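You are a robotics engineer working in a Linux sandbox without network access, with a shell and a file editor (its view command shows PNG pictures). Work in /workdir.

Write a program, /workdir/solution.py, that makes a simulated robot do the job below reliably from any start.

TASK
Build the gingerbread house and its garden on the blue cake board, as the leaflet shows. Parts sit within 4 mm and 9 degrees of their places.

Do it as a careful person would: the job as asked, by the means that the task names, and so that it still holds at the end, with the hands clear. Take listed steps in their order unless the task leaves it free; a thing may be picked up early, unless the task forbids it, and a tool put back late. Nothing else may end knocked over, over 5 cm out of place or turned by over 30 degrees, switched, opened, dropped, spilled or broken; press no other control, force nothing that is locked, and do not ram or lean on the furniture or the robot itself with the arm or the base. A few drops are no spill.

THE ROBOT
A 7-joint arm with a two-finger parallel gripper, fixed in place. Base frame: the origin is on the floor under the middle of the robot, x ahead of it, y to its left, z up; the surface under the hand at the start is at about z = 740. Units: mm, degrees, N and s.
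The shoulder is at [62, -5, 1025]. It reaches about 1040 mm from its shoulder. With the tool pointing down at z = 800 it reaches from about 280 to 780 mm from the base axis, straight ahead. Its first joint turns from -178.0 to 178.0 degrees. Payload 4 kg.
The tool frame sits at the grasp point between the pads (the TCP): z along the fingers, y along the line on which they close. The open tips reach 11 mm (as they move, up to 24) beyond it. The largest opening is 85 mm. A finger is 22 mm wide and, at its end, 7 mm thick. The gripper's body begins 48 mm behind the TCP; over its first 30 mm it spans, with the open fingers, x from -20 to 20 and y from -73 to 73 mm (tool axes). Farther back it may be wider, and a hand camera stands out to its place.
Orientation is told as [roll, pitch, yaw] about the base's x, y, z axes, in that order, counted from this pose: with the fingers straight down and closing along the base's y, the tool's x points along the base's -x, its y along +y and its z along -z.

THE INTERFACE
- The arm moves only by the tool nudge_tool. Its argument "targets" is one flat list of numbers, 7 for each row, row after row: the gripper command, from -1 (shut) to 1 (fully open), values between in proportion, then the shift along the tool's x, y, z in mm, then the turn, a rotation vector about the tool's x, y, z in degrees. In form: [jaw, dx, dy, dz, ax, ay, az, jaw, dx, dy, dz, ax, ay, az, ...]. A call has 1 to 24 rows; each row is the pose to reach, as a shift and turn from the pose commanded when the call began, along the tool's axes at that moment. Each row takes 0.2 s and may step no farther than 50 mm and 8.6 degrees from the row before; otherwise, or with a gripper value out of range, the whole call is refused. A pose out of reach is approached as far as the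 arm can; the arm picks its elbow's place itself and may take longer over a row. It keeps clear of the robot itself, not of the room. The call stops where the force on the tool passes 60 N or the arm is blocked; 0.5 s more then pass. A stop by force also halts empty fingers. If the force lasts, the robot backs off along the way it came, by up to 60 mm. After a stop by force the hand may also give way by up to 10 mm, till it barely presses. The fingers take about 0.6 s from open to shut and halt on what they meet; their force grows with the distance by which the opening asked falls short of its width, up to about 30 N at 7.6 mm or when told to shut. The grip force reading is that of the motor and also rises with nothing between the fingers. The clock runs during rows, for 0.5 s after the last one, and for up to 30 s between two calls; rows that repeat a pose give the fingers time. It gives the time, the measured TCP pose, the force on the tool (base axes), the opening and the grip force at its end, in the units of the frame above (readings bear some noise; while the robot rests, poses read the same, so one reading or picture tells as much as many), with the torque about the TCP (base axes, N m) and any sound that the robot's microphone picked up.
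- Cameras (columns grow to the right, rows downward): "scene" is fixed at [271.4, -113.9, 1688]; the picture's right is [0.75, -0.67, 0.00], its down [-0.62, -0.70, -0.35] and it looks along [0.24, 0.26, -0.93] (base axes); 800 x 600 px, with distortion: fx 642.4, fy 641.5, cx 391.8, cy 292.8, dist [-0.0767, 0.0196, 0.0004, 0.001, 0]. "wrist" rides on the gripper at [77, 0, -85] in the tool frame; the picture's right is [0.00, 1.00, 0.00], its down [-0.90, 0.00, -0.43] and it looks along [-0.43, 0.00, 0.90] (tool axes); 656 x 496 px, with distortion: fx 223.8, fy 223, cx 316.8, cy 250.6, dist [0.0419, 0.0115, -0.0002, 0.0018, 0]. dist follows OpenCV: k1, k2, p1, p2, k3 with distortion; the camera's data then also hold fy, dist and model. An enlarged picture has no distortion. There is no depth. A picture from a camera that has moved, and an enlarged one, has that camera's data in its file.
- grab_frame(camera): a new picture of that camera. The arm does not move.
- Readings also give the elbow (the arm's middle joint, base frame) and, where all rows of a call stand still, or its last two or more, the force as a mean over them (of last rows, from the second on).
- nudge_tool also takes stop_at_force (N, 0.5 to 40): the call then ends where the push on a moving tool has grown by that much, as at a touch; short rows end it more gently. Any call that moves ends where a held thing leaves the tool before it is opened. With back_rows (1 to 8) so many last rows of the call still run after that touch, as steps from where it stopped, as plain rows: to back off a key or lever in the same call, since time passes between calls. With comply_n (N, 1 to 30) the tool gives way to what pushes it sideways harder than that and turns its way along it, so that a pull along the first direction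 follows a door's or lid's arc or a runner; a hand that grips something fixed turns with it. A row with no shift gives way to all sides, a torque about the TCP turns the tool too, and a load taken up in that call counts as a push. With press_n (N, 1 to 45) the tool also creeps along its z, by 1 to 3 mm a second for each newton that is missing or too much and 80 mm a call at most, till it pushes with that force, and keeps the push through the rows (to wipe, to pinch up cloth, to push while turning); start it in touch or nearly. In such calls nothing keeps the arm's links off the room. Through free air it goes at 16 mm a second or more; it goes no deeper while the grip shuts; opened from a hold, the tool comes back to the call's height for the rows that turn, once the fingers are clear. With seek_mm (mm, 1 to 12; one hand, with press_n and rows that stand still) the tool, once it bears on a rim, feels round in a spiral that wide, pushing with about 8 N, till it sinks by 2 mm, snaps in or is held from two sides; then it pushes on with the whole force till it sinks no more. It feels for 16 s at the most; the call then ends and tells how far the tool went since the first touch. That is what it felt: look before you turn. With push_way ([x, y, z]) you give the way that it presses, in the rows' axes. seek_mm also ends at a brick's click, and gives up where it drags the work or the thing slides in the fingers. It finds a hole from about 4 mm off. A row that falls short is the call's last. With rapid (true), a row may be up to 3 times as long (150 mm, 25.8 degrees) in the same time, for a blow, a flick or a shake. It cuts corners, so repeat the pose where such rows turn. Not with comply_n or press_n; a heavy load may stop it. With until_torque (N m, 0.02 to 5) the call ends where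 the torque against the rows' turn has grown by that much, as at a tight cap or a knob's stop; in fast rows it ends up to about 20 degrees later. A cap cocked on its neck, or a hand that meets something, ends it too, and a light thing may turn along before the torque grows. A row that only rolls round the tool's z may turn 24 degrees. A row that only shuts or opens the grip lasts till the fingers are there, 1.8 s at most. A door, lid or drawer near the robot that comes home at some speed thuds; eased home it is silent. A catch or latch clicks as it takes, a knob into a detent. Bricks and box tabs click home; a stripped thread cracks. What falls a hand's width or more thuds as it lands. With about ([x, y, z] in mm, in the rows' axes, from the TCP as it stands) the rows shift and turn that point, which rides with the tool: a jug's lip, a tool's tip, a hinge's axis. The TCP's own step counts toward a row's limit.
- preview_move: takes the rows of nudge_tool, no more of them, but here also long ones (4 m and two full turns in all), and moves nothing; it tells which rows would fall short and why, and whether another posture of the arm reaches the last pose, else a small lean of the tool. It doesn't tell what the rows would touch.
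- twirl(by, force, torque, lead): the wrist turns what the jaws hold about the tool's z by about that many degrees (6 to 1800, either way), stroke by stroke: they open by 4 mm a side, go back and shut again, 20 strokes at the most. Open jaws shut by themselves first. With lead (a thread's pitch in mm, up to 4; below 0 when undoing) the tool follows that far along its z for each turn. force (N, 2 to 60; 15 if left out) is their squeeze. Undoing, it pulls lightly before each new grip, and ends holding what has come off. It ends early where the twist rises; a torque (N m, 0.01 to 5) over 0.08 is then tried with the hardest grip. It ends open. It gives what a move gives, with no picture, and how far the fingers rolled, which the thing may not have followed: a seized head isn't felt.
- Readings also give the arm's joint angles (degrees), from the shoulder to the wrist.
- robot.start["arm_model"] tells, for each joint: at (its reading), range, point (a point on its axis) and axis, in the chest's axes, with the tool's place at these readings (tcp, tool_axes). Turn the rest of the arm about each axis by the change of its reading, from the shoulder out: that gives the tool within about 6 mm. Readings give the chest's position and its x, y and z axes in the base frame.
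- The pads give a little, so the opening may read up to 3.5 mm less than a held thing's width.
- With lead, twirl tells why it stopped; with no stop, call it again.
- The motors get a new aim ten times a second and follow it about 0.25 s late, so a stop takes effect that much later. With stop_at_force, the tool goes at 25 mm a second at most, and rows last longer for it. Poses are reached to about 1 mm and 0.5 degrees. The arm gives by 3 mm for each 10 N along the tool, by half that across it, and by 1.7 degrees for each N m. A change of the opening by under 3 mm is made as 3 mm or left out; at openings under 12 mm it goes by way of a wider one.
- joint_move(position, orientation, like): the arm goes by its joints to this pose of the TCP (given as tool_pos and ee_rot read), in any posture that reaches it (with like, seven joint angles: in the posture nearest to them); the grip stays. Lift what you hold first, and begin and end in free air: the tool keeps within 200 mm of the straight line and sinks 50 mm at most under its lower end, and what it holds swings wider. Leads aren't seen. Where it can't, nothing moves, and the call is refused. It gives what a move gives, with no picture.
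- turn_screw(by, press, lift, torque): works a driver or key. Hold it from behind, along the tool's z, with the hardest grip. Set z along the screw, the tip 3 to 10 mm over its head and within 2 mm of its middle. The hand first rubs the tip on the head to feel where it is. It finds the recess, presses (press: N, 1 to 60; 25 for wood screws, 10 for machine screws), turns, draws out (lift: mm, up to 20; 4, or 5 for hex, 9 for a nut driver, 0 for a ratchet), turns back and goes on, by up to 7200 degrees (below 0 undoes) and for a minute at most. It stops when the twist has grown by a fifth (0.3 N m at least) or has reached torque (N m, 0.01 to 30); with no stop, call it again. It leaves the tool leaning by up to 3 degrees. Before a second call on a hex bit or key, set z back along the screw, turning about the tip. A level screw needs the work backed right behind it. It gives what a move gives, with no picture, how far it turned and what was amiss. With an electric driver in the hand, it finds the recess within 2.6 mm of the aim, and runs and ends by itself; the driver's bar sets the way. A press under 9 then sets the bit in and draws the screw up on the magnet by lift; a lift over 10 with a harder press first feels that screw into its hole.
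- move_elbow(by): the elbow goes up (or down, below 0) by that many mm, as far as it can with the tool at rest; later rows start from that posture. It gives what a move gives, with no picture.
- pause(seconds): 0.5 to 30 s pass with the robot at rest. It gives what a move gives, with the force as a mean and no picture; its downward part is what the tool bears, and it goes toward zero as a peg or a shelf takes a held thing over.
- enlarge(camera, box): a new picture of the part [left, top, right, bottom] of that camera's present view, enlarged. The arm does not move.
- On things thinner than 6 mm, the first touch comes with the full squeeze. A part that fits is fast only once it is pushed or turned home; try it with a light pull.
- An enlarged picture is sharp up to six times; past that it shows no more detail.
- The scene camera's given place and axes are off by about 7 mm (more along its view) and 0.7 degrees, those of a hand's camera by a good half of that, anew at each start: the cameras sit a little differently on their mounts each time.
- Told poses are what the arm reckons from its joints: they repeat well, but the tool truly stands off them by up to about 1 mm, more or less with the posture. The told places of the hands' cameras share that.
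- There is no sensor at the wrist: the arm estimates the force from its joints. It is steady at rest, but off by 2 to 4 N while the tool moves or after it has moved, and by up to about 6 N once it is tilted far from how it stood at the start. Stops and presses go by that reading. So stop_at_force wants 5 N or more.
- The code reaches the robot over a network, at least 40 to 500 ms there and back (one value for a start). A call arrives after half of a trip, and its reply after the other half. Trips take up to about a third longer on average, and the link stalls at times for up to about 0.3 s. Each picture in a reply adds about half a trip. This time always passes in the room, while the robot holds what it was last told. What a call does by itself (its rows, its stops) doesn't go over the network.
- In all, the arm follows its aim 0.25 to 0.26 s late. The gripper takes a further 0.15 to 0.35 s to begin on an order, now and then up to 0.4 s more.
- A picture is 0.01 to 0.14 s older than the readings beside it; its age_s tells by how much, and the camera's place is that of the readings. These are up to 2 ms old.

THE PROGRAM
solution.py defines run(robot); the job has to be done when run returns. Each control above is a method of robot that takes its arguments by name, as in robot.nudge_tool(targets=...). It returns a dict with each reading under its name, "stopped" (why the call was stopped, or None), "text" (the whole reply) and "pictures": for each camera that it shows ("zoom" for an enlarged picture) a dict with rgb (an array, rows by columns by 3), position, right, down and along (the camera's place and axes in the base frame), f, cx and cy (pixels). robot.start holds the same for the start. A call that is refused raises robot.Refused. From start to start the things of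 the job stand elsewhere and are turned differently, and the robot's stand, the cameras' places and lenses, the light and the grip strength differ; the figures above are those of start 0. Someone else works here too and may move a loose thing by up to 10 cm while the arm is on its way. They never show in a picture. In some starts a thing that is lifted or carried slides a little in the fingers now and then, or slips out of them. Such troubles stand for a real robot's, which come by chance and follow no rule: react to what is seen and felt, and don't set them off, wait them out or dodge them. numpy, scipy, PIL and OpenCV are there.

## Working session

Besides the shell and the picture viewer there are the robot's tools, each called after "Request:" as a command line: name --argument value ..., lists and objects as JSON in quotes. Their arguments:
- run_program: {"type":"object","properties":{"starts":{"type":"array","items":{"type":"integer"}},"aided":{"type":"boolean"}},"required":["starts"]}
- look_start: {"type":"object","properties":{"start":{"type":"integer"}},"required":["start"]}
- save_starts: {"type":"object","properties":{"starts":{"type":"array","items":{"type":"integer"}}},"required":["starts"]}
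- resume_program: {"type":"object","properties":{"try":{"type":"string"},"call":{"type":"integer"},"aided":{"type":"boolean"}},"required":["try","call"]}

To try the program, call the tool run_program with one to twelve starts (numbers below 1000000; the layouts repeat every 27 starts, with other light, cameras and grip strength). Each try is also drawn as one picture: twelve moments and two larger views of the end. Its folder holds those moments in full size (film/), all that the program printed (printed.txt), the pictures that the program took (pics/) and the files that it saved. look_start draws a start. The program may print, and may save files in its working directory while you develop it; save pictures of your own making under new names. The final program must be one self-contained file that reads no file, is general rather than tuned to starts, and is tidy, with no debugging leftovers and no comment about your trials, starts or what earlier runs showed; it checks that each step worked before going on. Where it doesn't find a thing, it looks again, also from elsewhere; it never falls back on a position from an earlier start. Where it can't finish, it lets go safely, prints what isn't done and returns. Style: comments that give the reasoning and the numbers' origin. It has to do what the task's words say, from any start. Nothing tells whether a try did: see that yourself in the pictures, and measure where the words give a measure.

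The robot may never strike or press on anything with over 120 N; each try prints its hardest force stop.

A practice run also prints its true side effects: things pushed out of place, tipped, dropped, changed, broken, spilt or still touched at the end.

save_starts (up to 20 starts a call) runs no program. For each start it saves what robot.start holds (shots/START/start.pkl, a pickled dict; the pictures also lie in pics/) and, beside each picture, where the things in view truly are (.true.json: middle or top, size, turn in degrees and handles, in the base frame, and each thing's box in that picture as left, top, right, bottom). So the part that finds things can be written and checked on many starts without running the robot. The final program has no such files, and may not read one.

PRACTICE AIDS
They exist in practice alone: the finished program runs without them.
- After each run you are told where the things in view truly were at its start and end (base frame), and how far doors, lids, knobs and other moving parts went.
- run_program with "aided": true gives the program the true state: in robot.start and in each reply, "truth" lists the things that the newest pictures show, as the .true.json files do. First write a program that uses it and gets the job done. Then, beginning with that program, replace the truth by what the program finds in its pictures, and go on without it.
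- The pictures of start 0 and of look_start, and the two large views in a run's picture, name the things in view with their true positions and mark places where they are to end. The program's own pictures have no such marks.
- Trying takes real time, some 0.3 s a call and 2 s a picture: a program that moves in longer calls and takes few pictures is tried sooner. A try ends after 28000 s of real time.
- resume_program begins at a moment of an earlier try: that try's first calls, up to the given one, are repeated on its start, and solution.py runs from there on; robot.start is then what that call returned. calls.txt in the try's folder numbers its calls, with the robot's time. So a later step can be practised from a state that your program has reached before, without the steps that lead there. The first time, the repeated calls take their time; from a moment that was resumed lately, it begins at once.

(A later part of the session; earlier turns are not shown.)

```bash
cd /workdir && wc -l src/*.py && cat src/d_arm.py && cat src/z_dev.py
```

```text
   318 src/a_geom.py
   148 src/b_models.py
   409 src/c_vision.py
   200 src/d_arm.py
   191 src/e_parts.py
   188 src/f_bench.py
   374 src/g_finder.py
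   161 src/h_planner.py
   213 src/i_builder.py
    93 src/z_dev.py
  2295 total
from c_vision import *  # DEV

# ------------------------------------------------------------------ the arm

DOWN = pose(y=180)     # the tool's axes when its told orientation is zero


class Setback(Exception):
    """A step didn't go as planned; the job can go on after another look."""


class Chain:
    """The arm's kinematics, from the model that the robot gives at the start."""

    def __init__(self, start):
        model = start["arm_model"]
        chest = np.eye(4)
        chest[:3, :3], chest[:3, 3] = np.transpose(start["chest axes"]), start["chest position"]
        self.at = np.radians(model["at"])
        # Some room is kept to each limit, as the robot picks its elbow's place itself.
        self.low, self.high = (np.radians(model["range"]) + np.radians([8, -8])).T
        self.axes, self.points = unit(np.array(model["axis"]) @ chest[:3, :3].T), apply(chest, model["point"])
        self.tool = np.eye(4)
        self.tool[:3, :3] = Rotation.from_matrix(chest[:3, :3] @ np.transpose(model["tool_axes"])).as_matrix()
        self.tool[:3, 3] = apply(chest, model["tcp"])
        self.shoulder = np.r_[self.points[0, :2], self.points[1, 2]]
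        self.crossers = np.array([np.cross(np.eye(3), axis) for axis in self.axes])

    def forward(self, q):
        """For rows of joint angles: the tool's poses, and each joint's axis and a point on it."""
        R, t = np.tile(np.eye(3), (len(q), 1, 1)), np.zeros((len(q), 3))
        axes, points = np.empty((2, len(q), 7, 3))
        for j, K in enumerate(self.crossers):
            axes[:, j], points[:, j] = R @ self.axes[j], R @ self.points[j] + t
            turn = (q[:, j] - self.at[j])[:, None, None]
            R = R @ (np.eye(3) + np.sin(turn) * K + (1 - np.cos(turn)) * (K @ K))
            t = points[:, j] - R @ self.points[j]
        T = np.tile(np.eye(4), (len(q), 1, 1))
        T[:, :3, :3], T[:, :3, 3] = R @ self.tool[:3, :3], R @ self.tool[:3, 3] + t
        return T, axes, points

    def stretch(self, T):
        """How far beyond its range each pose takes the wrist: within 728 mm of the
        shoulder (the straight arm has 735) and 250 mm clear of the robot's axis."""
        wrist = T[..., :3, 3] - WRIST_LENGTH * T[..., :3, 2]
        return np.maximum(np.linalg.norm(wrist - self.shoulder, axis=-1) - 728,
                          250 - np.linalg.norm(wrist[..., :2], axis=-1))

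    def drawn_in(self, T):
        """The poses, moved level toward the robot as far as it takes to reach them easily."""
        wrist = T[..., :3, 3] - WRIST_LENGTH * T[..., :3, 2] - self.shoulder
        most = np.sqrt((715 ** 2 - wrist[..., 2:] ** 2).clip(0))
        out = wrist * [1, 1, 0]
        return shifted(T, -unit(out) * (np.linalg.norm(out, axis=-1, keepdims=True) - most).clip(0))

    def solve(self, T, roll=150, slack=0):
        """Joint angles with the elbow up for each pose, and whether they reach it with
        the last joint within roll degrees of its middle and the wrist within slack of its range."""
        T = np.reshape(T, (-1, 4, 4))
        wrist = T[:, :3, 3] - WRIST_LENGTH * T[:, :3, 2] - self.shoulder
        q = np.tile(np.radians([0, 35, 0, 75, 0, 70, 0]), (len(T), 1))
        q[:, 0] = np.arctan2(wrist[:, 1], wrist[:, 0])
        for k in range(30):
            F, axes, points = self.forward(q)
            if k == 0:
                D = np.swapaxes(F[:, :3, :3], 1, 2) @ T[:, :3, :3]
                q[:, 6] = -np.arctan2(D[:, 1, 0] - D[:, 0, 1], D[:, 0, 0] + D[:, 1, 1])
                continue
            # 300 mm of shift weigh as much as a radian of turn.
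            turn = Rotation.from_matrix(T[:, :3, :3] @ np.swapaxes(F[:, :3, :3], 1, 2)).as_rotvec()
            error = np.c_[(T[:, :3, 3] - F[:, :3, 3]) / 300, turn][..., None]
            J = np.concatenate([np.cross(axes, F[:, None, :3, 3] - points) / 300, axes], 2)
            drift = np.zeros((len(T), 7, 1))
            drift[:, 2, 0] = -0.3 * q[:, 2] * (k < 22)
            Jt = np.swapaxes(J, 1, 2)
            step = (drift + J @ np.linalg.solve(Jt @ J + 1e-3 * np.eye(6), error - Jt @ drift))[..., 0]
            q += step * np.minimum(1, 0.4 / np.abs(step).max(1, keepdims=True).clip(1e-9))
            q[:, :6] = q[:, :6].clip(self.low[:6], self.high[:6])
            q[:, 6] = (q[:, 6] + np.pi) % (2 * np.pi) - np.pi
        reached = np.linalg.norm(error[..., 0], axis=1) * 300 < 1 + slack
        return q, reached & (np.abs(q[:, 6]) < np.radians(roll)) & (self.stretch(T) < slack)


class Arm:
    """The robot's controls, and what it last told of itself."""

    def __init__(self, robot):
        self.robot, self.chain = robot, Chain(robot.start)
        self.note(robot.start)
        self.asked = min(85.0, self.opening)
        self.lens = robot.start["pictures"]["wrist"]
        self.told_camera = inv(self.T) @ camera_pose(self.lens)
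        self.mount, self.cast = np.eye(4), np.zeros(2)

    @property
    def camera(self):
        """The hand camera's true pose in the tool frame."""
        return self.told_camera @ self.mount

    def note(self, reply, aim=None):
        """Keep the readings, and the commanded pose from which the next rows will count.

        The tool ends about 0.3 mm and 0.15 degrees off that pose, at random. Chasing this
        error only makes the arm hunt, so within three times as much the reading corrects
        the aim by a small share only. After a stop, the reading is all there is to go by.
        """
        roll, pitch, yaw = reply["ee_rot"]
        self.T = pose(reply["tool_pos"], roll, pitch, yaw) @ DOWN
        self.q = np.radians(reply["joint angles"])
        self.opening, self.squeeze = reply["opening"], reply["grasp_force"]
        self.stopped = reply.get("stopped")
        self.aim = self.T
        if aim is not None and not self.stopped:
            usual, kept = np.repeat([0.9, 0.45], 3), np.repeat([0.8, 0.93], 3)
            self.aim = self.T @ twist(untwist(inv(self.T) @ aim).clip(-usual, usual) * kept)
        log("   arm", reply, None if aim is None else untwist(inv(aim) @ self.T))  # DEV

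    def call(self, control, **arguments):
        try:
            return getattr(self.robot, control)(**arguments)
        except self.robot.Refused as refusal:
            raise Setback(f"{control} was refused: {refusal}") from refusal

    def send(self, poses, **options):
        rows = [[2 * self.asked / 85 - 1, *untwist(inv(self.aim) @ T)] for T in poses]
        self.note(self.call("nudge_tool", targets=np.ravel(rows).tolist(), **options), poses[-1])

    def follow(self, path, stride=40, **options):
        """Go through the poses in straight lines, at most stride mm and 7.5 degrees a row."""
        poses = [self.aim]
        for B in path:
            A = poses[-1]
            distance, turn = apart(A, B)
            rows = int(max(distance / stride, turn / 7.5)) + 1
            poses += [between(A, B, (k + 1) / rows) for k in range(rows)]
        # The first and last steps are halved, so as not to jolt what is held.
        poses[0] = between(poses[0], poses[1], 0.5)
        poses[-1:] = [between(poses[-2], poses[-1], 0.7), poses[-1], poses[-1]]
        for batch in np.array_split(poses, -(-len(poses) // 24)):
            self.send(batch, **options)
            if self.stopped:
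                raise Setback(f"the arm was stopped: {self.stopped}")
            distance, turn = apart(self.T, batch[-1])
            if distance > 8 or turn > 1.5:
                raise Setback("the arm fell short of its aim")

    def raise_elbow(self):
        """Over many moves the elbow drifts to one side, which uses up the joints' range."""
        if abs(np.degrees(self.q[2])) > 30:
            with contextlib.suppress(Setback):
                self.note(self.call("move_elbow", by=200), self.aim)

    def unwind(self, T):
        """If the arm is wound far from its plain posture, go to T by the joints to end in
        that posture. For free air only. If that is refused, the arm works as it is."""
        plain = self.chain.solve([self.T, T])[0]
        if np.degrees(np.abs(self.q - plain[0])[:6].max()) > 45:
            angles = Rotation.from_matrix((T @ DOWN)[:3, :3]).as_euler("xyz", degrees=True)
            with contextlib.suppress(Setback):
                self.note(self.call("joint_move", position=T[:3, 3].tolist(), orientation=angles.tolist(),
                                    like=np.degrees(plain[1]).tolist()))

    def jaw(self, opening):
        self.asked = float(np.clip(opening, 0, 85))
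        self.send([self.aim])

    def pinch(self, width, shortfalls):
        """Close on a thing of this width with about 3 N; False if it isn't what was expected.

        Gingerbread snaps under the 20 N that come once the opening asked is over a millimetre
        under its width, so the ask creeps down in steps. Changes of under 3 mm aren't made
        as asked, so each step starts from an opening 6 mm wider.
        """
        for short in shortfalls:
            self.jaw(width + 6)
            self.jaw(width - short)
            log("pinch", width, short, self.opening, self.squeeze)  # DEV
            if self.squeeze > (1.5 if short >= shortfalls[-2] else 2.3):
                return abs(self.opening - width) < 1.5 and self.squeeze < 20
            # A plate that stands askew to the pads is in effect thicker, and the next step would snap it.
            if width == THICK and self.squeeze > 0.5 and self.opening > width + 0.4 and short > 0.5:
                return False
        return False

    def look(self, points, margin):
        """An enlarged hand picture of the part of the view that holds these points."""
        lens = self.lens
        p = apply(inv(self.T @ self.camera), points)
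        p = p[:, :2] / p[:, 2:].clip(20)
        p *= 1 + lens["dist"][0] * np.sum(p ** 2, 1, keepdims=True).clip(0, 3)
        uv = p * lens["f"] + (lens["cx"], lens["cy"])
        size = np.array(lens["rgb"].shape[1::-1])
        low, high = (uv.min(0) - margin).clip(0, size), (uv.max(0) + margin).clip(0, size)
        half = size / 2 * np.clip(((high - low) / size).max(), 1 / 5, 1)
        middle = ((low + high) / 2).clip(half, size - half)
        box = np.r_[middle - half, middle + half].round().astype(int)
        picture = self.call("enlarge", camera="wrist", box=box.tolist())["pictures"]["zoom"]
        view = View(picture, camera_pose(picture) @ self.mount, self.cast)
        record(view, picture, self)  # DEV
        return view
import json, time, os
_t0=time.process_time(); _state={'t':0,'n':0,'dir':'.'}
def _fmt(a):
    if type(a).__name__=='Fit':
        if a.T is None: return 'none'
        e=Rotation.from_matrix(a.T[:3,:3]).as_euler('ZYX',degrees=True)
        return 'q%.2f/%.2f s%.2f n%d at %s ypr %s'%(a.quality,a.weakest,a.support,a.count,np.round(a.T[:3,3],1),np.round(e,1))
    if isinstance(a,dict) and 'tool_pos' in a:
        _state['t']=a['t']; return '%s %s o%s g%s F%s q%s %s %s'%(a['tool_pos'],a['ee_rot'],a['opening'],a['grasp_force'],a['force'],[round(x) for x in a['joint angles']],a.get('stopped') or '',a.get('heard') or '')
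    if isinstance(a,np.ndarray): return str(np.round(a,2))
    if isinstance(a,(float,np.floating)): return '%.2f'%a
    return str(a)
def log(*a):
    np.set_printoptions(suppress=True,linewidth=200)
    s=' '.join(_fmt(x) for x in a)
    with open(_state['dir']+'/log.txt','a') as f: print('[%.0f/%.0f]'%(_state['t'],time.process_time()-_t0),s,file=f)
def record(view,picture,arm):
    _state['n']+=1; view.n=_state['n']; known=_state.setdefault('known',[]); b=_state.get('bench')
    for t in _truth():
        same=[k for k in known if k['name']==t['name']]; d=[np.linalg.norm(np.subtract(k['centre'],t['centre'])) for k in same]
        if b.held and _is(b.held,t) and np.linalg.norm(apply(arm.T@b.in_hand,b.held.solid.middle)-t['centre'])<25: continue
        if not same or min(d)>2.5 or abs(same[int(np.argmin(d))]['tilt']-t['tilt'])>4:
            if same and _state['n']>7: log('MOVED',t['name'],t['centre'],t['yaw'],t['tilt'],'pic',_state['n'])
            known.insert(0,t)
def _truth():
    t=_state.get('truth') or []
    return t.get('things',[]) if isinstance(t,dict) else t
def _is(part,t): return part.name.replace('left ','').replace('right ','') in t['name']
def true_err(part,bench):
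    B=[t for t in _truth() if 'board' in t['name']]; c=[t for t in _truth() if _is(part,t)]
    if not B or not c: return ''
    B=pose((*B[0]['centre'][:2],BOARD_TOP),z=heading(bench.board.T)); g=apply(part.goal,part.solid.middle)
    t=min(c,key=lambda t:np.linalg.norm(apply(B,g)-t['centre']))
    return 'TRUE %s tilt %s'%(np.round(apply(inv(B),t['centre'])-g,1),t['tilt'])
def true_off(part,T):
    if T is None: return ''
    c=[t for t in _truth() if _is(part,t)]
    if not c: return ''
    t=min(c,key=lambda t:np.linalg.norm(apply(T,part.solid.middle)-t['centre']))
    return 'true-est %s tilt %s/%.0f yaw %s/%.0f'%(np.round(apply(inv(T),t['centre'])-part.solid.middle,1),t['tilt'],angle(T[:3,2],Z),t['yaw'],heading(T))
def show(tag,views,items,bench=None):
    if not _state.get('show'): return
    for v in views:
        im=np.ascontiguousarray((255*(v.rgb[...,::-1]/255)**.75).astype(np.uint8))
        sets=[(s,T,v,[x for i,x in enumerate(items) if i!=j],(0,255,0)) for j,(s,T) in enumerate(items)]
        if bench is not None and bench.held:
            b=copy.copy(v); b.screens=v.screens[:1]; sets.append((*bench.screens(v.T@inv(bench.arm.camera))[1],b,items,(255,0,255)))
        for s,T,w,o,c in sets:
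            if np.linalg.norm(v.project(apply(T,s.middle))-v.size/2)>2000: continue
            e=Edges(s,T,w,o)
            for uv,r in zip(v.project(apply(T,e.p)),e.rim):
                if r or c[0]: cv2.circle(im,tuple(int(x) for x in np.round(uv*8)),6,c if r else (255,255,0),-1,cv2.LINE_AA,3)
        cv2.imwrite(_state['dir']+'/%03d_%s.jpg'%(v.n,tag.replace(' ','_')),im)
def _plain(x):
    if isinstance(x,dict): return {k:_plain(v) for k,v in x.items() if k not in ('rgb','text')}
    if isinstance(x,(list,tuple)): return [_plain(v) for v in x]
    if isinstance(x,np.ndarray): return x.tolist()
    return x
class Tape:
    def __init__(s,robot):
        s.r=robot; s.start=robot.start; s.Refused=robot.Refused; s.f=open('tape.txt','w'); print(json.dumps(_plain(robot.start)),file=s.f)
    def __getattr__(s,name):
        def call(**kw):
            try: r=getattr(s.r,name)(**kw)
            except s.Refused as ex:
                print(json.dumps((name,str(ex))),file=s.f,flush=True); raise
            print(json.dumps((name,_plain(r))),file=s.f,flush=True); _state['truth']=r.get('truth') or _state.get('truth'); return r
        return call
MODE='pinch'
def survey_only(B):
    import pickle
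    b=B.bench
    for p in b.parts:
        if p.base is None:
            try:
                if p.T is None: B.finder.seek(p)
                B.finder.study(p)
            except Setback as e: print(p.name,e)
    pickle.dump({t.name:(t.T,t.base and t.base.name) for t in b.things},open(_state['dir']+'/state.pkl','wb'))
def pinch_test(B):
    arm,b=B.arm,B.bench; f=open('pinch.txt','w'); k=int(abs(b.board.T[0,3]))
    for i,p in enumerate([p for p in b.parts if p.kind.flat]):
        try:
            g=B.planner.holds(p,p.T)[0][1]; arm.asked=g.wide; b.travel(p.T@g.T@STANDOFF); B.finder.confirm(p,b.look(bounds(p.solid,p.T,15)))
            off,yaw,pre=[(0,0,13),(0.7,0,13),(0,1.0,13),(0,0,10.5),(0,0,19)][(i+k)%5]
            T=p.T@g.T@pose((0,off,0),z=yaw); arm.follow([T@STANDOFF@pose(15*Z),T],10,stop_at_force=TOUCH); row=[]
            for ask in np.repeat(np.arange(7.4,5.0,-0.12),2):
                arm.jaw(pre); arm.jaw(ask); r=arm.robot.pause(seconds=0.5) if len(row)%4==3 else None
                row.append('%.2f:%.1f/%.1f'%(ask,arm.opening,arm.squeeze)+('' if r is None else '(%.1f/%.1f)'%(r['opening'],r['grasp_force'])))
                if arm.opening<3 or arm.squeeze>12 or (ask<6.3 and arm.squeeze<0.3 and arm.opening<ask+0.1): break
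            print(p.name,off,yaw,pre,' '.join(row),file=f,flush=True)
            arm.jaw(g.wide); arm.follow([T@STANDOFF],15)
        except Setback as e: print(p.name,e)
```

```bash
cd /workdir && cat src/e_parts.py
```

```text
from d_arm import *  # DEV

# ------------------------------------------------------------------ the parts and the ways to hold them

# What the pads close on. steps tells by how much the opening asked falls short of the width,
# one try after the other: the pads' give keeps the force near 3 N from about 0.7 mm to 1.3 mm
# on a plate, and to 1.8 mm on thicker things. play is how far the part may turn in the fingers
# about the tool's x, y and z.
Contact = collections.namedtuple("Contact", "steps play")
FACES = Contact((0.1, 0.4, 0.55, 0.7, 0.85, 1.0, 1.15), (0.3, 0.4, 0.3))
ENDS = Contact((0.0, 0.4, 0.8, 1.1, 1.4, 1.7, 2.0, 2.3, 2.6), (1, 4, 1))
BLOCK = Contact((1.0, 1.3, 1.6, 1.9, 2.2), (0.5, 3, 0.5))
KNOB = Contact(BLOCK.steps, (1, 3, 3))
BALL = Contact((2.0, 2.5, 3.0, 3.5), (3, 4, 3))      # boiled sugar takes a firmer grip


class Grip:
    """The tool's pose in a part's frame, the width between the pads, and how much to avoid it."""

    def __init__(self, T, width, contact, cost, touch, spare):
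        self.T, self.width, self.contact, self.cost = T, width, contact, cost
        self.wide = min(85, round(width + spare))     # the opening on the way in and out
        self.pivot = shifted(np.eye(4), touch)        # the middle of the contact, in the tool frame
        self.blind = 0.0                              # a further cost where the part has to be aimed


def grips(point, closing, width, contact, tilts, bites, offsets=(0,), cost=0.0, way=-Z, spare=11):
    """Grips on a point, closing along an axis. The tool comes along way, tilted about that
    axis; its tips reach bite past the point, with the pads shifted sideways by offset."""
    found = []
    for y, tilt in itertools.product((closing, -closing), tilts):
        z = np.cos(np.radians(tilt)) * way + np.sin(np.radians(tilt)) * np.cross(y, way)
        axes = np.c_[np.cross(y, z), y, z]
        for bite, offset in itertools.product(bites, offsets):
            T, touch = np.eye(4), np.array([-offset, 0, tip(width) - bite])
            T[:3, :3], T[:3, 3] = axes, point - axes @ touch
            extra = (min(abs(tilt), 70) / 60) ** 2 + 0.3 * (bites[0] - bite) + 0.1 * abs(offset)
            found.append(Grip(T, width, contact, cost + extra, touch, spare))
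    return found


def level_axes(step):
    return [pose(z=yaw)[:3, 0] for yaw in range(0, 180, step)]


def either_way(*tilts):
    return sorted({*tilts, *(-t for t in tilts)})


class Kind:
    """What like parts share.

    stances are the ways it can rest on a level surface (poses over that surface), flips the
    turns that leave it looking the same, and stages the heights over its place at which it
    is looked at on the way down.
    """

    def __init__(self, solid, ways_to_hold, stances, stages, turn=180):
        self.solid, self.grips, self.stances, self.stages = solid, ways_to_hold, stances, stages
        self.colour = solid.shapes[0].colour
        self.flips = np.array([pose(z=yaw) for yaw in range(0, 360, turn)])
        self.round, self.flat = turn < 90, solid.high[1] < THICK

    def plain(self, T):
        """The same pose, but for a round part turned about its stick till its y is level."""
        return T @ pose(z=np.degrees(np.arctan2(T[2, 1], T[2, 0]))) if self.round else T

    def tipped(self, T):
        """A pose, and the four that come of tipping the part by 6 degrees on its foot."""
        foot = pose(self.solid.low[2] * Z)
        lift = self.solid.high * np.sin(np.radians(6)) * (not self.round)
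        tips = [pose(lift[0] * Z, y=turn) for turn in (-6, 6)] + [pose(lift[1] * Z, x=turn) for turn in (-6, 6)]
        return [T] + [T @ foot @ tip @ inv(foot) for tip in tips]

    def error(self, T, goal):
        """The distance and the turn from a pose to a goal, whichever way round the part is.
        A lollipop leans by up to 6 degrees in its socket, so it is judged by its stick's lower half."""
        mark = -0.75 * STICK * Z if self.round else self.solid.middle
        distance = np.linalg.norm(apply(T, mark) - apply(goal, mark))
        if self.round:
            return distance, angle(T[:3, 2], goal[:3, 2])
        return distance, min(apart(T, goal @ flip)[1] for flip in self.flips)


def plate_kind(solid, height, bites, across=None, stages=(28, 15)):
    """A plate is held by its faces at this height. Where that can't be done, it is held by
    its ends: across gives the height and the width there. The last stage clears the rails
    (9.5 mm high) or the parts between which it goes down."""
    held = grips(height * Z, Y, THICK, FACES, either_way(0, 15, 30, 45, 55, 65), bites)
    if across:
        # Lying, it is only 7 mm high: slanted pads take it with their lower corners.
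        ends = (across[0] * Z, X, across[1], ENDS)
        held += grips(*ends, either_way(0, 12, 24), [7, 5], cost=2.5)
        held += grips(*ends, either_way(35, 45, 55), [3, 2], [-8, 8], cost=2.5)
        held += grips(*ends, either_way(90), [1.8], cost=2.5)
    return Kind(solid, held, [np.eye(4), pose((0, 0, THICK / 2), x=90)], stages)


@lru_cache(maxsize=None)
def head_grips():
    """A lollipop's head can be held from any side but the stick's; in a tight spot, with
    the pads off its middle and only 3 mm to spare on each side."""
    held = [g for axis in level_axes(15) for g in grips(0 * Z, axis, 22, BALL, [0], [8])]
    for lean, around, roll in itertools.product((20, 35, 45, 55, 80, 100, 120), range(0, 360, 30), range(0, 180, 15)):
        _, closing, back = (pose(y=lean, z=around) @ pose(z=roll))[:3, :3].T
        # The pads meet either the band round the head or the ball beside it.
        width = 2 * max(10.1, 11 * np.hypot(*closing[:2]) + 2.6 * abs(closing[2]))
        head, cost = (0 * Z, closing, width, BALL, [0]), (min(lean, 50) / 60) ** 2
        held += grips(*head, [8, 5], cost=cost, way=-back)
        held += grips(*head, [5], [0, -6, 6], cost + 2, -back, spare=6)
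    for grip in held:
        # To be aimed at its socket, the stick must not be behind the head as the camera sees it.
        grip.blind = ((26 - angle(apply(grip.T, CAMERA), Z)).clip(0) / 8) ** 2
    return held


def lollipop_kind(colour):
    # Lying, it rests on its head and on the end of its stick.
    stances = [pose((0, 0, 11), y=90 - np.degrees(np.arcsin(9 / STICK)))]
    return Kind(lollipop(colour), head_grips(), stances, [34, 21], turn=15)


def chimney_kind():
    ways = (BLOCK, either_way(0, 20, 35, 45, 55, 70, 90, 135, 180), [8, 5], [0, -5, 5])
    held = grips(23 * Z, Y, 22, *ways) + grips(23 * Z, X, 32, *ways, cost=0.5)
    stances = [np.eye(4), pose((0, 0, 11), x=90), pose((0, 0, 16), y=90), pose((0, 0, 36.5), x=180)]
    return Kind(CHIMNEY, held, stances, [28, 15])


def roof_kind():
    ways = (KNOB, either_way(0, 15, 30), [7.5, 5.5, 3.5])
    return Kind(ROOF, [g for axis in level_axes(30) for g in grips(17 * Z, axis, 17.7, *ways)], [np.eye(4)], [26, 13])


# A side piece has only 1.4 mm to spare at each gable, and a corner that caught on one would
# lever it over. Turned by 28 degrees it has 3.8 mm. It is turned back once it is 10 mm down
# between them, where a touch only nudges them apart.
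SIDELONG = [[pose(83 * Z, z=turn), pose(52 * Z, z=turn), pose(52 * Z), pose(49 * Z)] for turn in (-28, 28)]


class Thing:
    """A solid with its pose, once found, and the thing that it rests on and moves with."""

    def __init__(self, name, solid):
        self.name, self.solid, self.T, self.base = name, solid, None, None


class Part(Thing):
    """goal is its place on the board, and entries are the ways into that place, if it isn't
    straight down. It comes packed at rest on its holder. guides are the parts that it has to
    fit, follows tells along which of the board's axes, and last is where it was before it was missed."""

    def __init__(self, name, kind, goal, holder, rest, entries=()):
        super().__init__(name, kind.solid)
        self.kind, self.goal, self.holder, self.rest, self.entries = kind, goal, holder, rest, entries
        self.guides, self.follows, self.last = [], None, None


def kit(slotted, flat):
    """The parts in the leaflet's order."""
    window, door = (plate_kind(solid, 89, [12, 9]) for solid in (WINDOW, DOOR))
    side, roof = plate_kind(SIDE, 52, [11, 8], (31, 69), [98, 85]), roof_kind()
    forked = plate_kind(FORKED, 53, [11, 8], (28.2, 48.6))
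    # The pads must stay above the forked half's prongs, which reach 66 mm.
    pointed = plate_kind(POINTED, 75, [6.5, 4], (28.2, 48.6), [80, 41])
    figure, fence = plate_kind(FIGURE, 54, [11, 8], (40.7, 50)), plate_kind(FENCE, 22, [8, 6], (19, 64))
    # A roof lies on the slopes with its lower edge 1.2 mm short of the gables' hooks.
    eave = pose((GABLE[5][0], 0, GABLE[5][1]), y=PITCH) @ pose((-34.6 - 1.2, 0, 0))
    # The chimney's notch sits where the roofs' upper faces would meet.
    ridge = GABLE[6][1] + THICK / np.cos(np.radians(PITCH)) - 12.3
    head = pose((0, 0, STICK))
    parts = [
        Part("window gable", window, BACK, slotted, SLOTS[5]),
        Part("door gable", door, FRONT, slotted, SLOTS[6]),
        Part("left side piece", side, WALLS[0], slotted, SLOTS[0], SIDELONG),
        Part("right side piece", side, WALLS[1], slotted, SLOTS[1], SIDELONG),
        Part("left roof", roof, HOUSE @ pose(z=180) @ eave, flat, ROOF_RESTS[0]),
        Part("right roof", roof, HOUSE @ eave, flat, ROOF_RESTS[1]),
        Part("chimney", chimney_kind(), HOUSE @ pose((0, 0, ridge)), flat, pose((135, 0, 0), z=90)),
        Part("forked tree half", forked, TREE, slotted, SLOTS[3]),
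        Part("pointed tree half", pointed, TREE @ pose(z=90), slotted, SLOTS[4]),
        Part("red lollipop", lollipop_kind("red"), SOCKETS[0] @ head, flat, STICK_RESTS[0] @ head),
        Part("yellow lollipop", lollipop_kind("yellow"), SOCKETS[1] @ head, flat, STICK_RESTS[1] @ head),
        Part("figure", figure, FIGURE_SLOT, slotted, SLOTS[2]),
        Part("left fence", fence, FENCE_SLOTS[0], flat, FENCE_RESTS[0]),
        Part("right fence", fence, FENCE_SLOTS[1], flat, FENCE_RESTS[1]),
    ]
    for group, guides, follows in ((parts[2:4], parts[:2], Y), (parts[4:7], parts[:2], X), (parts[8:9], parts[7:8], X + Y)):
        for part in group:
            part.guides, part.follows = guides, follows
    return parts
```

```bash
cd /workdir && cat src/f_bench.py src/h_planner.py
```

```text
from e_parts import *  # DEV

# ------------------------------------------------------------------ the bench and getting about on it

CLUTTER = 800.0    # the cloths and boxes around the work reach about 60 mm above the table
MARGIN = 12.0      # kept to everything on the way from place to place
CLOSE = (3.3, 7.5)  # mm and degrees: the task's 4 and 9, less what a measurement may be off by


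class Relief:
    """The height of whatever is within MARGIN of each spot around the robot."""

    CELL, REACH = 4.0, 1200.0

    def __init__(self, things):
        heights = np.full((int(2 * self.REACH / self.CELL),) * 2, CLUTTER, np.float32)
        for solid, T in things:
            points = apply(T, solid.skin(3 if solid.radius < 200 else 10)[0])
            np.maximum.at(heights, self.cells(points), points[:, 2])
        size = 2 * int(MARGIN / self.CELL) + 1
        self.heights = cv2.dilate(heights, cv2.getStructuringElement(cv2.MORPH_ELLIPSE, (size, size)))

    def cells(self, points):
        k = ((points[..., :2] + self.REACH) / self.CELL).astype(int).clip(0, int(2 * self.REACH / self.CELL) - 1)
        return k[..., 0], k[..., 1]

    def lift(self, poses, points):
        """How far each pose has to go up for its points to clear everything."""
        p = apply(poses, points)
        return (self.heights[self.cells(p)] + MARGIN - p[..., 2]).max(-1)


def room(points, things):
    """How near each set of points comes to the table or the things, up to 5 mm."""
    gaps = [solid.distance(apply(inv(T), points), 5).min(-1) for solid, T in things]
    return np.min([points[..., 2].min(-1) - TABLE_TOP, *gaps], 0).clip(max=5)


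def arch(needs):
    """The lowest heights, one for each need, that meet them all without a dip between."""
    heights = np.array(needs, float)
    for i, j in itertools.combinations(range(len(needs)), 2):
        heights[i:j + 1] = np.maximum(heights[i:j + 1], np.linspace(needs[i], needs[j], j - i + 1))
    return heights


class Bench:
    """Where everything is, and the ways for the hand between it."""

    def __init__(self, arm):
        self.arm = arm
        self.board, self.leaflet = Thing("board", BOARD), Thing("leaflet", LEAFLET_ROOM)
        self.slotted, self.flat = Thing("slotted holder", SLOTTED), Thing("flat holder", FLAT)
        self.parts = kit(self.slotted, self.flat)
        self.things = [self.board, self.slotted, self.flat, self.leaflet, *self.parts]
        # The part in the fingers, the grip on it, and its pose in the tool frame: as it
        # was gripped and as it was last seen.
        self.held, self.grip, self.gripped, self.in_hand = None, None, None, None

    def around(self, *leaving):
        """The (solid, pose) pairs of the things that have been found, without these."""
        return [(t.solid, t.T) for t in self.things if t.T is not None and t not in (self.held, *leaving)]

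    def screens(self, T):
        """What of the hand and its load would stand before the camera with the tool at T."""
        hand = [(fingers(round(max(self.arm.opening, 1))), T)]
        return hand + [(self.held.solid, T @ self.in_hand)] if self.held else hand

    def look(self, points, margin=10):
        view = self.arm.look(points, margin)
        view.screens = self.screens(view.T @ inv(self.arm.camera))
        return view

    def move(self, thing, T):
        """Note a thing's new pose, and take along what rests on it."""
        for part in self.parts:
            if part.base is thing and part.T is not None:
                part.T = T @ inv(thing.T) @ part.T
        thing.T = T

    def in_place(self, part):
        if part is self.held or part.T is None:
            return False
        return np.all(np.less(part.kind.error(part.T, self.board.T @ part.goal), CLOSE))

    def relief(self):
        return Relief(self.around())

    def moving_points(self, opening=None):
        """The surface of the hand and of what it holds, in the tool frame."""
        points = hand_points(round(self.arm.asked if opening is None else opening))
        return np.r_[points, apply(self.in_hand, self.held.solid.skin(5)[0])] if self.held else points

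    def route(self, A, joints, B):
        """Poses that lead up from A, over everything and down to B, or None.

        The tool turns as the joints would take it from their angles at A, which keeps the
        last joint within its range. The way bows toward the robot where that saves a climb,
        and is drawn in where the climb takes it out of reach.
        """
        chain, points, relief = self.arm.chain, self.moving_points(), self.relief()
        q = np.r_[[joints], chain.solve(B)[0]]
        steps = int(max(np.linalg.norm(B[:2, 3] - A[:2, 3]) / 17, np.degrees(np.abs(q[1] - q[0]).max()) / 3.5)) + 1
        share = np.linspace(0, 1, 2 * (steps // 2) + 3)[:, None]
        level = chain.forward(q[0] + share * (q[1] - q[0]))[0]
        level[0], level[-1] = A, B
        line = A[:3, 3] + share * (B[:3, 3] - A[:3, 3])
        ways = []
        for bow in (0, 50, 100):
            poses = level.copy()
            poses[:, :3, 3] = line - unit(line * [1, 1, 0]) * bow * np.sin(np.pi * share)
            for _ in range(2):
                poses[1:-1] = chain.drawn_in(poses[1:-1])
                poses[:, 2, 3] = line[:, 2]
                poses[:, 2, 3] = arch(line[:, 2] + relief.lift(poses, points).clip(0))
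            ways.append((poses[:, 2, 3].max() + bow / 2, poses[::2]))
        for _, poses in sorted(ways, key=lambda way: way[0]):
            # A repeated pose keeps the lagging arm from cutting a corner.
            rise = [poses[0]] * 2 if poses[0, 2, 3] > A[2, 3] + 1 else []
            fall = [poses[-1]] * 2 if poses[-1, 2, 3] > B[2, 3] + 1 else []
            path = [*rise, *poses[1:-1], *fall, B]
            if chain.solve(path, roll=180, slack=5)[1].all():
                return path
        return None

    def way_to(self, T):
        """A route from here to T, if need be by way of a high pose near the robot."""
        arm = self.arm
        path = self.route(arm.T, arm.q, T)
        if path is None:
            bearing = np.degrees(np.arctan2(*(arm.T + T)[1::-1, 3]))
            via = pose(z=bearing) @ pose((450, 0, TABLE_TOP + 300), z=180) @ DOWN
            legs = self.route(arm.T, arm.q, via), self.route(via, arm.chain.solve(via)[0][0], T)
            path = [*legs[0], *legs[1]] if all(legs) else None
        return path

    def travel(self, T):
        path = self.way_to(T)
        if path is None:
            raise Setback("there is no clear way there")
        self.arm.follow(path, 45)
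        self.arm.raise_elbow()

    def viewpoints(self, target, distance):
        """Clear, reachable tool poses that have the target this far from the camera, in the
        part of the picture that the fingers leave free."""
        poses = []
        for yaw, pitch, aside, up in itertools.product(range(0, 360, 20), (-20, 0, 20), (-25, 0, 25), (10, 25)):
            T = pose(z=yaw) @ DOWN @ pose(y=pitch)
            C = T @ self.arm.camera
            poses.append(shifted(T, target - apply(C @ pose(x=up, y=aside), distance * Z)))
        poses = np.array(poses)
        poses = poses[(self.relief().lift(poses, self.moving_points()) < 0) & (self.arm.chain.stretch(poses) < -15)]
        q, reached = self.arm.chain.solve(poses) if len(poses) else (np.zeros((0, 7)), [])
        return poses[reached], q[reached]

    def tour(self, points, count, leaving=(), earlier=(), turning=False, face=None):
        """Look at these points from so many sides, each one well apart from those before.
        With turning, the tool's headings are well apart too. face is the normal of a
        plate, which tells little when seen edge on."""
        centre = (points.min(0) + points.max(0)) / 2
        distance = max(165.0, 1.3 * np.linalg.norm(points - centre, axis=1).max())
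        options = [self.viewpoints(centre, distance + more) for more in (0, 70)]
        poses, q = (np.concatenate(c) for c in zip(*options))
        cameras = poses @ self.arm.camera
        ways = cameras[:, :3, 3] - centre
        own = np.linalg.norm(ways, axis=1) / 100 + ((angle(ways, Z) - 27) / 15) ** 2
        if face is not None:
            own += ((0.6 - np.abs(unit(ways) @ face)).clip(0) / 0.15) ** 2
        probes = points[np.random.default_rng(0).permutation(len(points))[:40]]
        others, views = self.around(*leaving), []
        for _ in range(count):
            cost = own + 0.5 * np.abs(q - self.arm.q).max(1)
            for view in [*earlier, *views]:
                cost += ((45 - angle(ways, view.eye - centre)).clip(0) / 15) ** 2
                cost += turning * ((75 - angle(cameras[:, :3, 0], view.T[:3, 0])).clip(0) / 15) ** 2
            best = np.argsort(cost)[:25]
            for i in best:
                view = View(self.arm.lens, cameras[i], screens=self.screens(poses[i]))
                cost[i] += 8 * (1 - view.sees(probes, others).mean())
            for i in best[np.argsort(cost[best])][:8]:
                if self.way_to(poses[i]):
                    self.travel(poses[i])
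                    views.append(self.look(points))
                    break
        if not views:
            raise Setback("there is no place to look from")
        return views
from g_finder import *  # DEV

# ------------------------------------------------------------------ choosing how to hold a part

STANDOFF = pose((0, 0, -45))    # where the open hand waits, from the pose of a grip
STEEPEST = 67                   # beyond this tilt the wrist would come down on the table
REGRIP = 4                      # the cost of putting a part down for a new grip


def tightness(gap):
    """The cost of passing things by so many mm; poses are known to about one."""
    return np.where(gap > 1.2, ((5 - gap) / 2.5) ** 2, np.inf)


def lean(tools):
    return angle(tools[..., :3, 2], -Z)


class Move:
    """A grip, and where the part is to go with it: a pose in the frame of a base."""

    def __init__(self, grip, base, place):
        self.grip, self.base, self.place = grip, base, place


class Planner:
    """Weighs the grips that suit both ends of a move. Costs are plain numbers, about 1
    for each thing that is rather awkward, and infinite for what can't be done."""

    def __init__(self, bench):
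        self.bench, self.arm = bench, bench.arm
        self.failures = collections.Counter()

    def effort(self, tools, lift):
        """What it costs the arm to work at these poses, stand off from them and lift."""
        chain, tilt = self.arm.chain, lean(tools)
        # The camera should look down on the work, not along the table.
        glance = angle(apply(tools, [(0, 0, 40)])[:, 0] - (tools @ self.arm.camera)[:, :3, 3], -Z)
        cost = (tilt / 50) ** 2 + ((tilt - 48).clip(0) / 7) ** 2 + ((glance - 35).clip(0) / 25) ** 2
        cost[tilt > STEEPEST] = np.inf
        left = np.isfinite(cost)
        if left.any():
            poses = np.concatenate([shifted(tools[left], lift * Z), tools[left], tools[left] @ STANDOFF])
            q, reached = chain.solve(poses)
            bend, roll = np.degrees(q[:, 5:]).T
            # The arm is least exact when its elbow or its wrist is straight.
            strain = (1.5 + chain.stretch(poses) / 25).clip(0) ** 2 + (1.5 - np.abs(bend) / 12).clip(0) ** 2
            cost[left] += np.where(reached, strain + (roll / 150) ** 6, np.inf).reshape(3, -1).mean(0)
        return cost

    def crowding(self, part, T, grip):
        """What it costs to have the hand so near to things, with the part at T: open on its
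        way in and out, and shut on its way up and down."""
        bench, tool = self.bench, T @ grip.T
        others = bench.around(part)
        opened = [tool @ shifted(np.eye(4), share * STANDOFF[:3, 3]) for share in (0, 0.2, 0.45, 0.7, 1)]
        opened += [shifted(opened[-1], height * Z) for height in (20, 45, 80)]
        shut = [shifted(tool, height * Z) for height in (0, 10, 25, 50, 80)]
        hand = apply(np.array(opened), hand_points(grip.wide)).reshape(-1, 3)
        gap = min(room(hand, others + [(part.solid, T)]),
                  room(apply(np.array(shut), hand_points(round(grip.width))).reshape(-1, 3), others))
        # Off the board and the holders, nothing is known of what lies about.
        low = hand[(hand[:, 2] < CLUTTER) & (np.linalg.norm(hand - T[:3, 3], axis=1) > 50)]
        for slab in (bench.board, bench.slotted, bench.flat):
            low = low[np.any(np.abs(apply(inv(slab.T), low)[:, :2]) > slab.solid.high[:2] + 15, 1)]
        return tightness(gap) + (CLUTTER - low[:, 2].min(initial=CLUTTER)) / 15

    def holds(self, part, T):
        """The ways to take a part that rests at T, best first: for each the least that it can
        cost, the grip, and a function that works out the full cost, which is slow."""
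        ways = part.kind.grips
        ways = [g for g, tilt in zip(ways, lean(T @ np.array([g.T for g in ways]))) if tilt < STEEPEST]
        if not ways:
            return []
        # The finger tips alone rule out most grips in a tight spot. Shut, they may only touch the part.
        tools, own = T @ np.array([g.T for g in ways]), [(part.solid, T)]
        opened = apply(tools, [finger_tips(g.wide) for g in ways])
        shut = apply(np.array([g.T for g in ways]), [finger_tips(round(g.width)) for g in ways])
        tight = tightness(room(opened, self.bench.around(part) + own))
        tight[part.solid.distance(shut, 1).min(-1) < -1.2] = np.inf
        costs = np.array([g.cost + self.failures[part, g] for g in ways])
        best = np.argsort(costs + tight)[:500]
        costs[best] += self.effort(tools[best], 30)
        found = [(costs[i] + tight[i], ways[i], lru_cache(lambda i=i: costs[i] + self.crowding(part, T, ways[i])))
                 for i in best if np.isfinite(costs[i] + tight[i])]
        return sorted(found, key=lambda hold: hold[0])

    def choose(self, part, holds, base, place, limit):
        """The cheapest (cost, move) under a limit that takes a part to a place with one of the holds."""
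        places = place @ part.kind.flips
        ends, best = base.T @ places, (limit, None)
        # Each term can only add to the cost, so the slow ones are left out where it is too high already.
        for least, grip, full in holds:
            if least >= best[0] - 0.1:
                break
            blind = grip.blind if base is self.bench.board else 0
            if lean(ends @ grip.T).min() < STEEPEST and least + blind < best[0] - 0.1 > full() + blind:
                costs = full() + blind + self.effort(ends @ grip.T, part.kind.stages[0] + 5)
                for j in np.argsort(costs):
                    if costs[j] < best[0] - 0.1:
                        option = (costs[j] + self.crowding(part, ends[j], grip), Move(grip, base, places[j]))
                        best = min(best, option, key=lambda choice: choice[0])
        return best

    def stopovers(self, part):
        """Free places to put a part down, as (base, place): the holders' slots for a plate,
        and the middle of the flat holder in any stance in which the part doesn't topple."""
        bench, kind = self.bench, part.kind
        places = [(bench.slotted, S) for S in SLOTS] + [(bench.flat, S) for S in FENCE_RESTS] if kind.flat else []
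        for S in spun(part.solid.middle * [1, 1, 0], [(10, 0, 0)], 45, kind.stances[1:] if kind.flat else kind.stances):
            places.append((bench.flat, shifted(S, -apply(S, part.solid.skin(2)[0])[:, 2].min() * Z)))
        return [(base, S) for base, S in places if room(surface(part.solid, base.T @ S), bench.around(part, base)) > 4]

    def present_holds(self, part):
        return [(0.0, self.bench.grip, lambda: 0.0)] if self.bench.held else self.holds(part, part.T)

    def plan(self, part):
        """The next move for a part: to its place if one grip can do that, or else to a
        stopover from which another grip can."""
        board, holds = self.bench.board, self.present_holds(part)
        cost, move = self.choose(part, holds, board, part.goal, 40)
        for base, place in self.stopovers(part) if cost > 2 * REGRIP else []:
            there, first = self.choose(part, holds, base, place, cost - REGRIP)
            if first:
                onward = self.holds(part, base.T @ place)
                rest, second = self.choose(part, onward, board, part.goal, cost - REGRIP - there)
                if second:
                    cost, move = there + REGRIP + rest, first
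        if move is None:
            raise Setback("no grip can take it there")
        _state["cost"] = cost  # DEV
        log("plan", part.name, cost, move.base.name, "w", move.grip.width, "tilts", *[lean(T @ move.grip.T) for T in (part.T, move.base.T @ move.place)])  # DEV
        return move

    def aside(self, part):
        """The easiest move that takes a part out of the way."""
        holds, (cost, move) = self.present_holds(part), (40, None)
        for base, place in self.stopovers(part):
            cost, better = self.choose(part, holds, base, place, cost)
            move = better or move
        if move is None:
            raise Setback("there is nowhere to put it down")
        return move

    def blocker(self, part):
        """A loose part that is where this one is to go, or None."""
        bench = self.bench
        points = apply(bench.board.T @ part.goal, part.solid.skin(3)[0])
        loose = [p for p in bench.parts if p is not part and p.T is not None and p.base is None and not bench.in_place(p)]
        return next((p for p in loose if p.solid.distance(apply(inv(p.T), points), 5).min() < 1.5), None)

    def entry(self, part, target):
        """The tool's poses along that way into the held part's place which suits the arm best."""
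        bench, chain = self.bench, self.arm.chain

        def cost(tools):
            q, reached = chain.solve(tools, roll=165)
            hand = apply(tools, hand_points(round(bench.grip.width))).reshape(-1, 3)
            return not reached.all(), -min(room(hand, bench.around()), 3), np.abs(q[:, 5:] - [1.2, 0]).max(0).sum()

        return min((target @ np.array(way) @ inv(bench.in_hand) for way in part.entries), key=cost, default=[])
```

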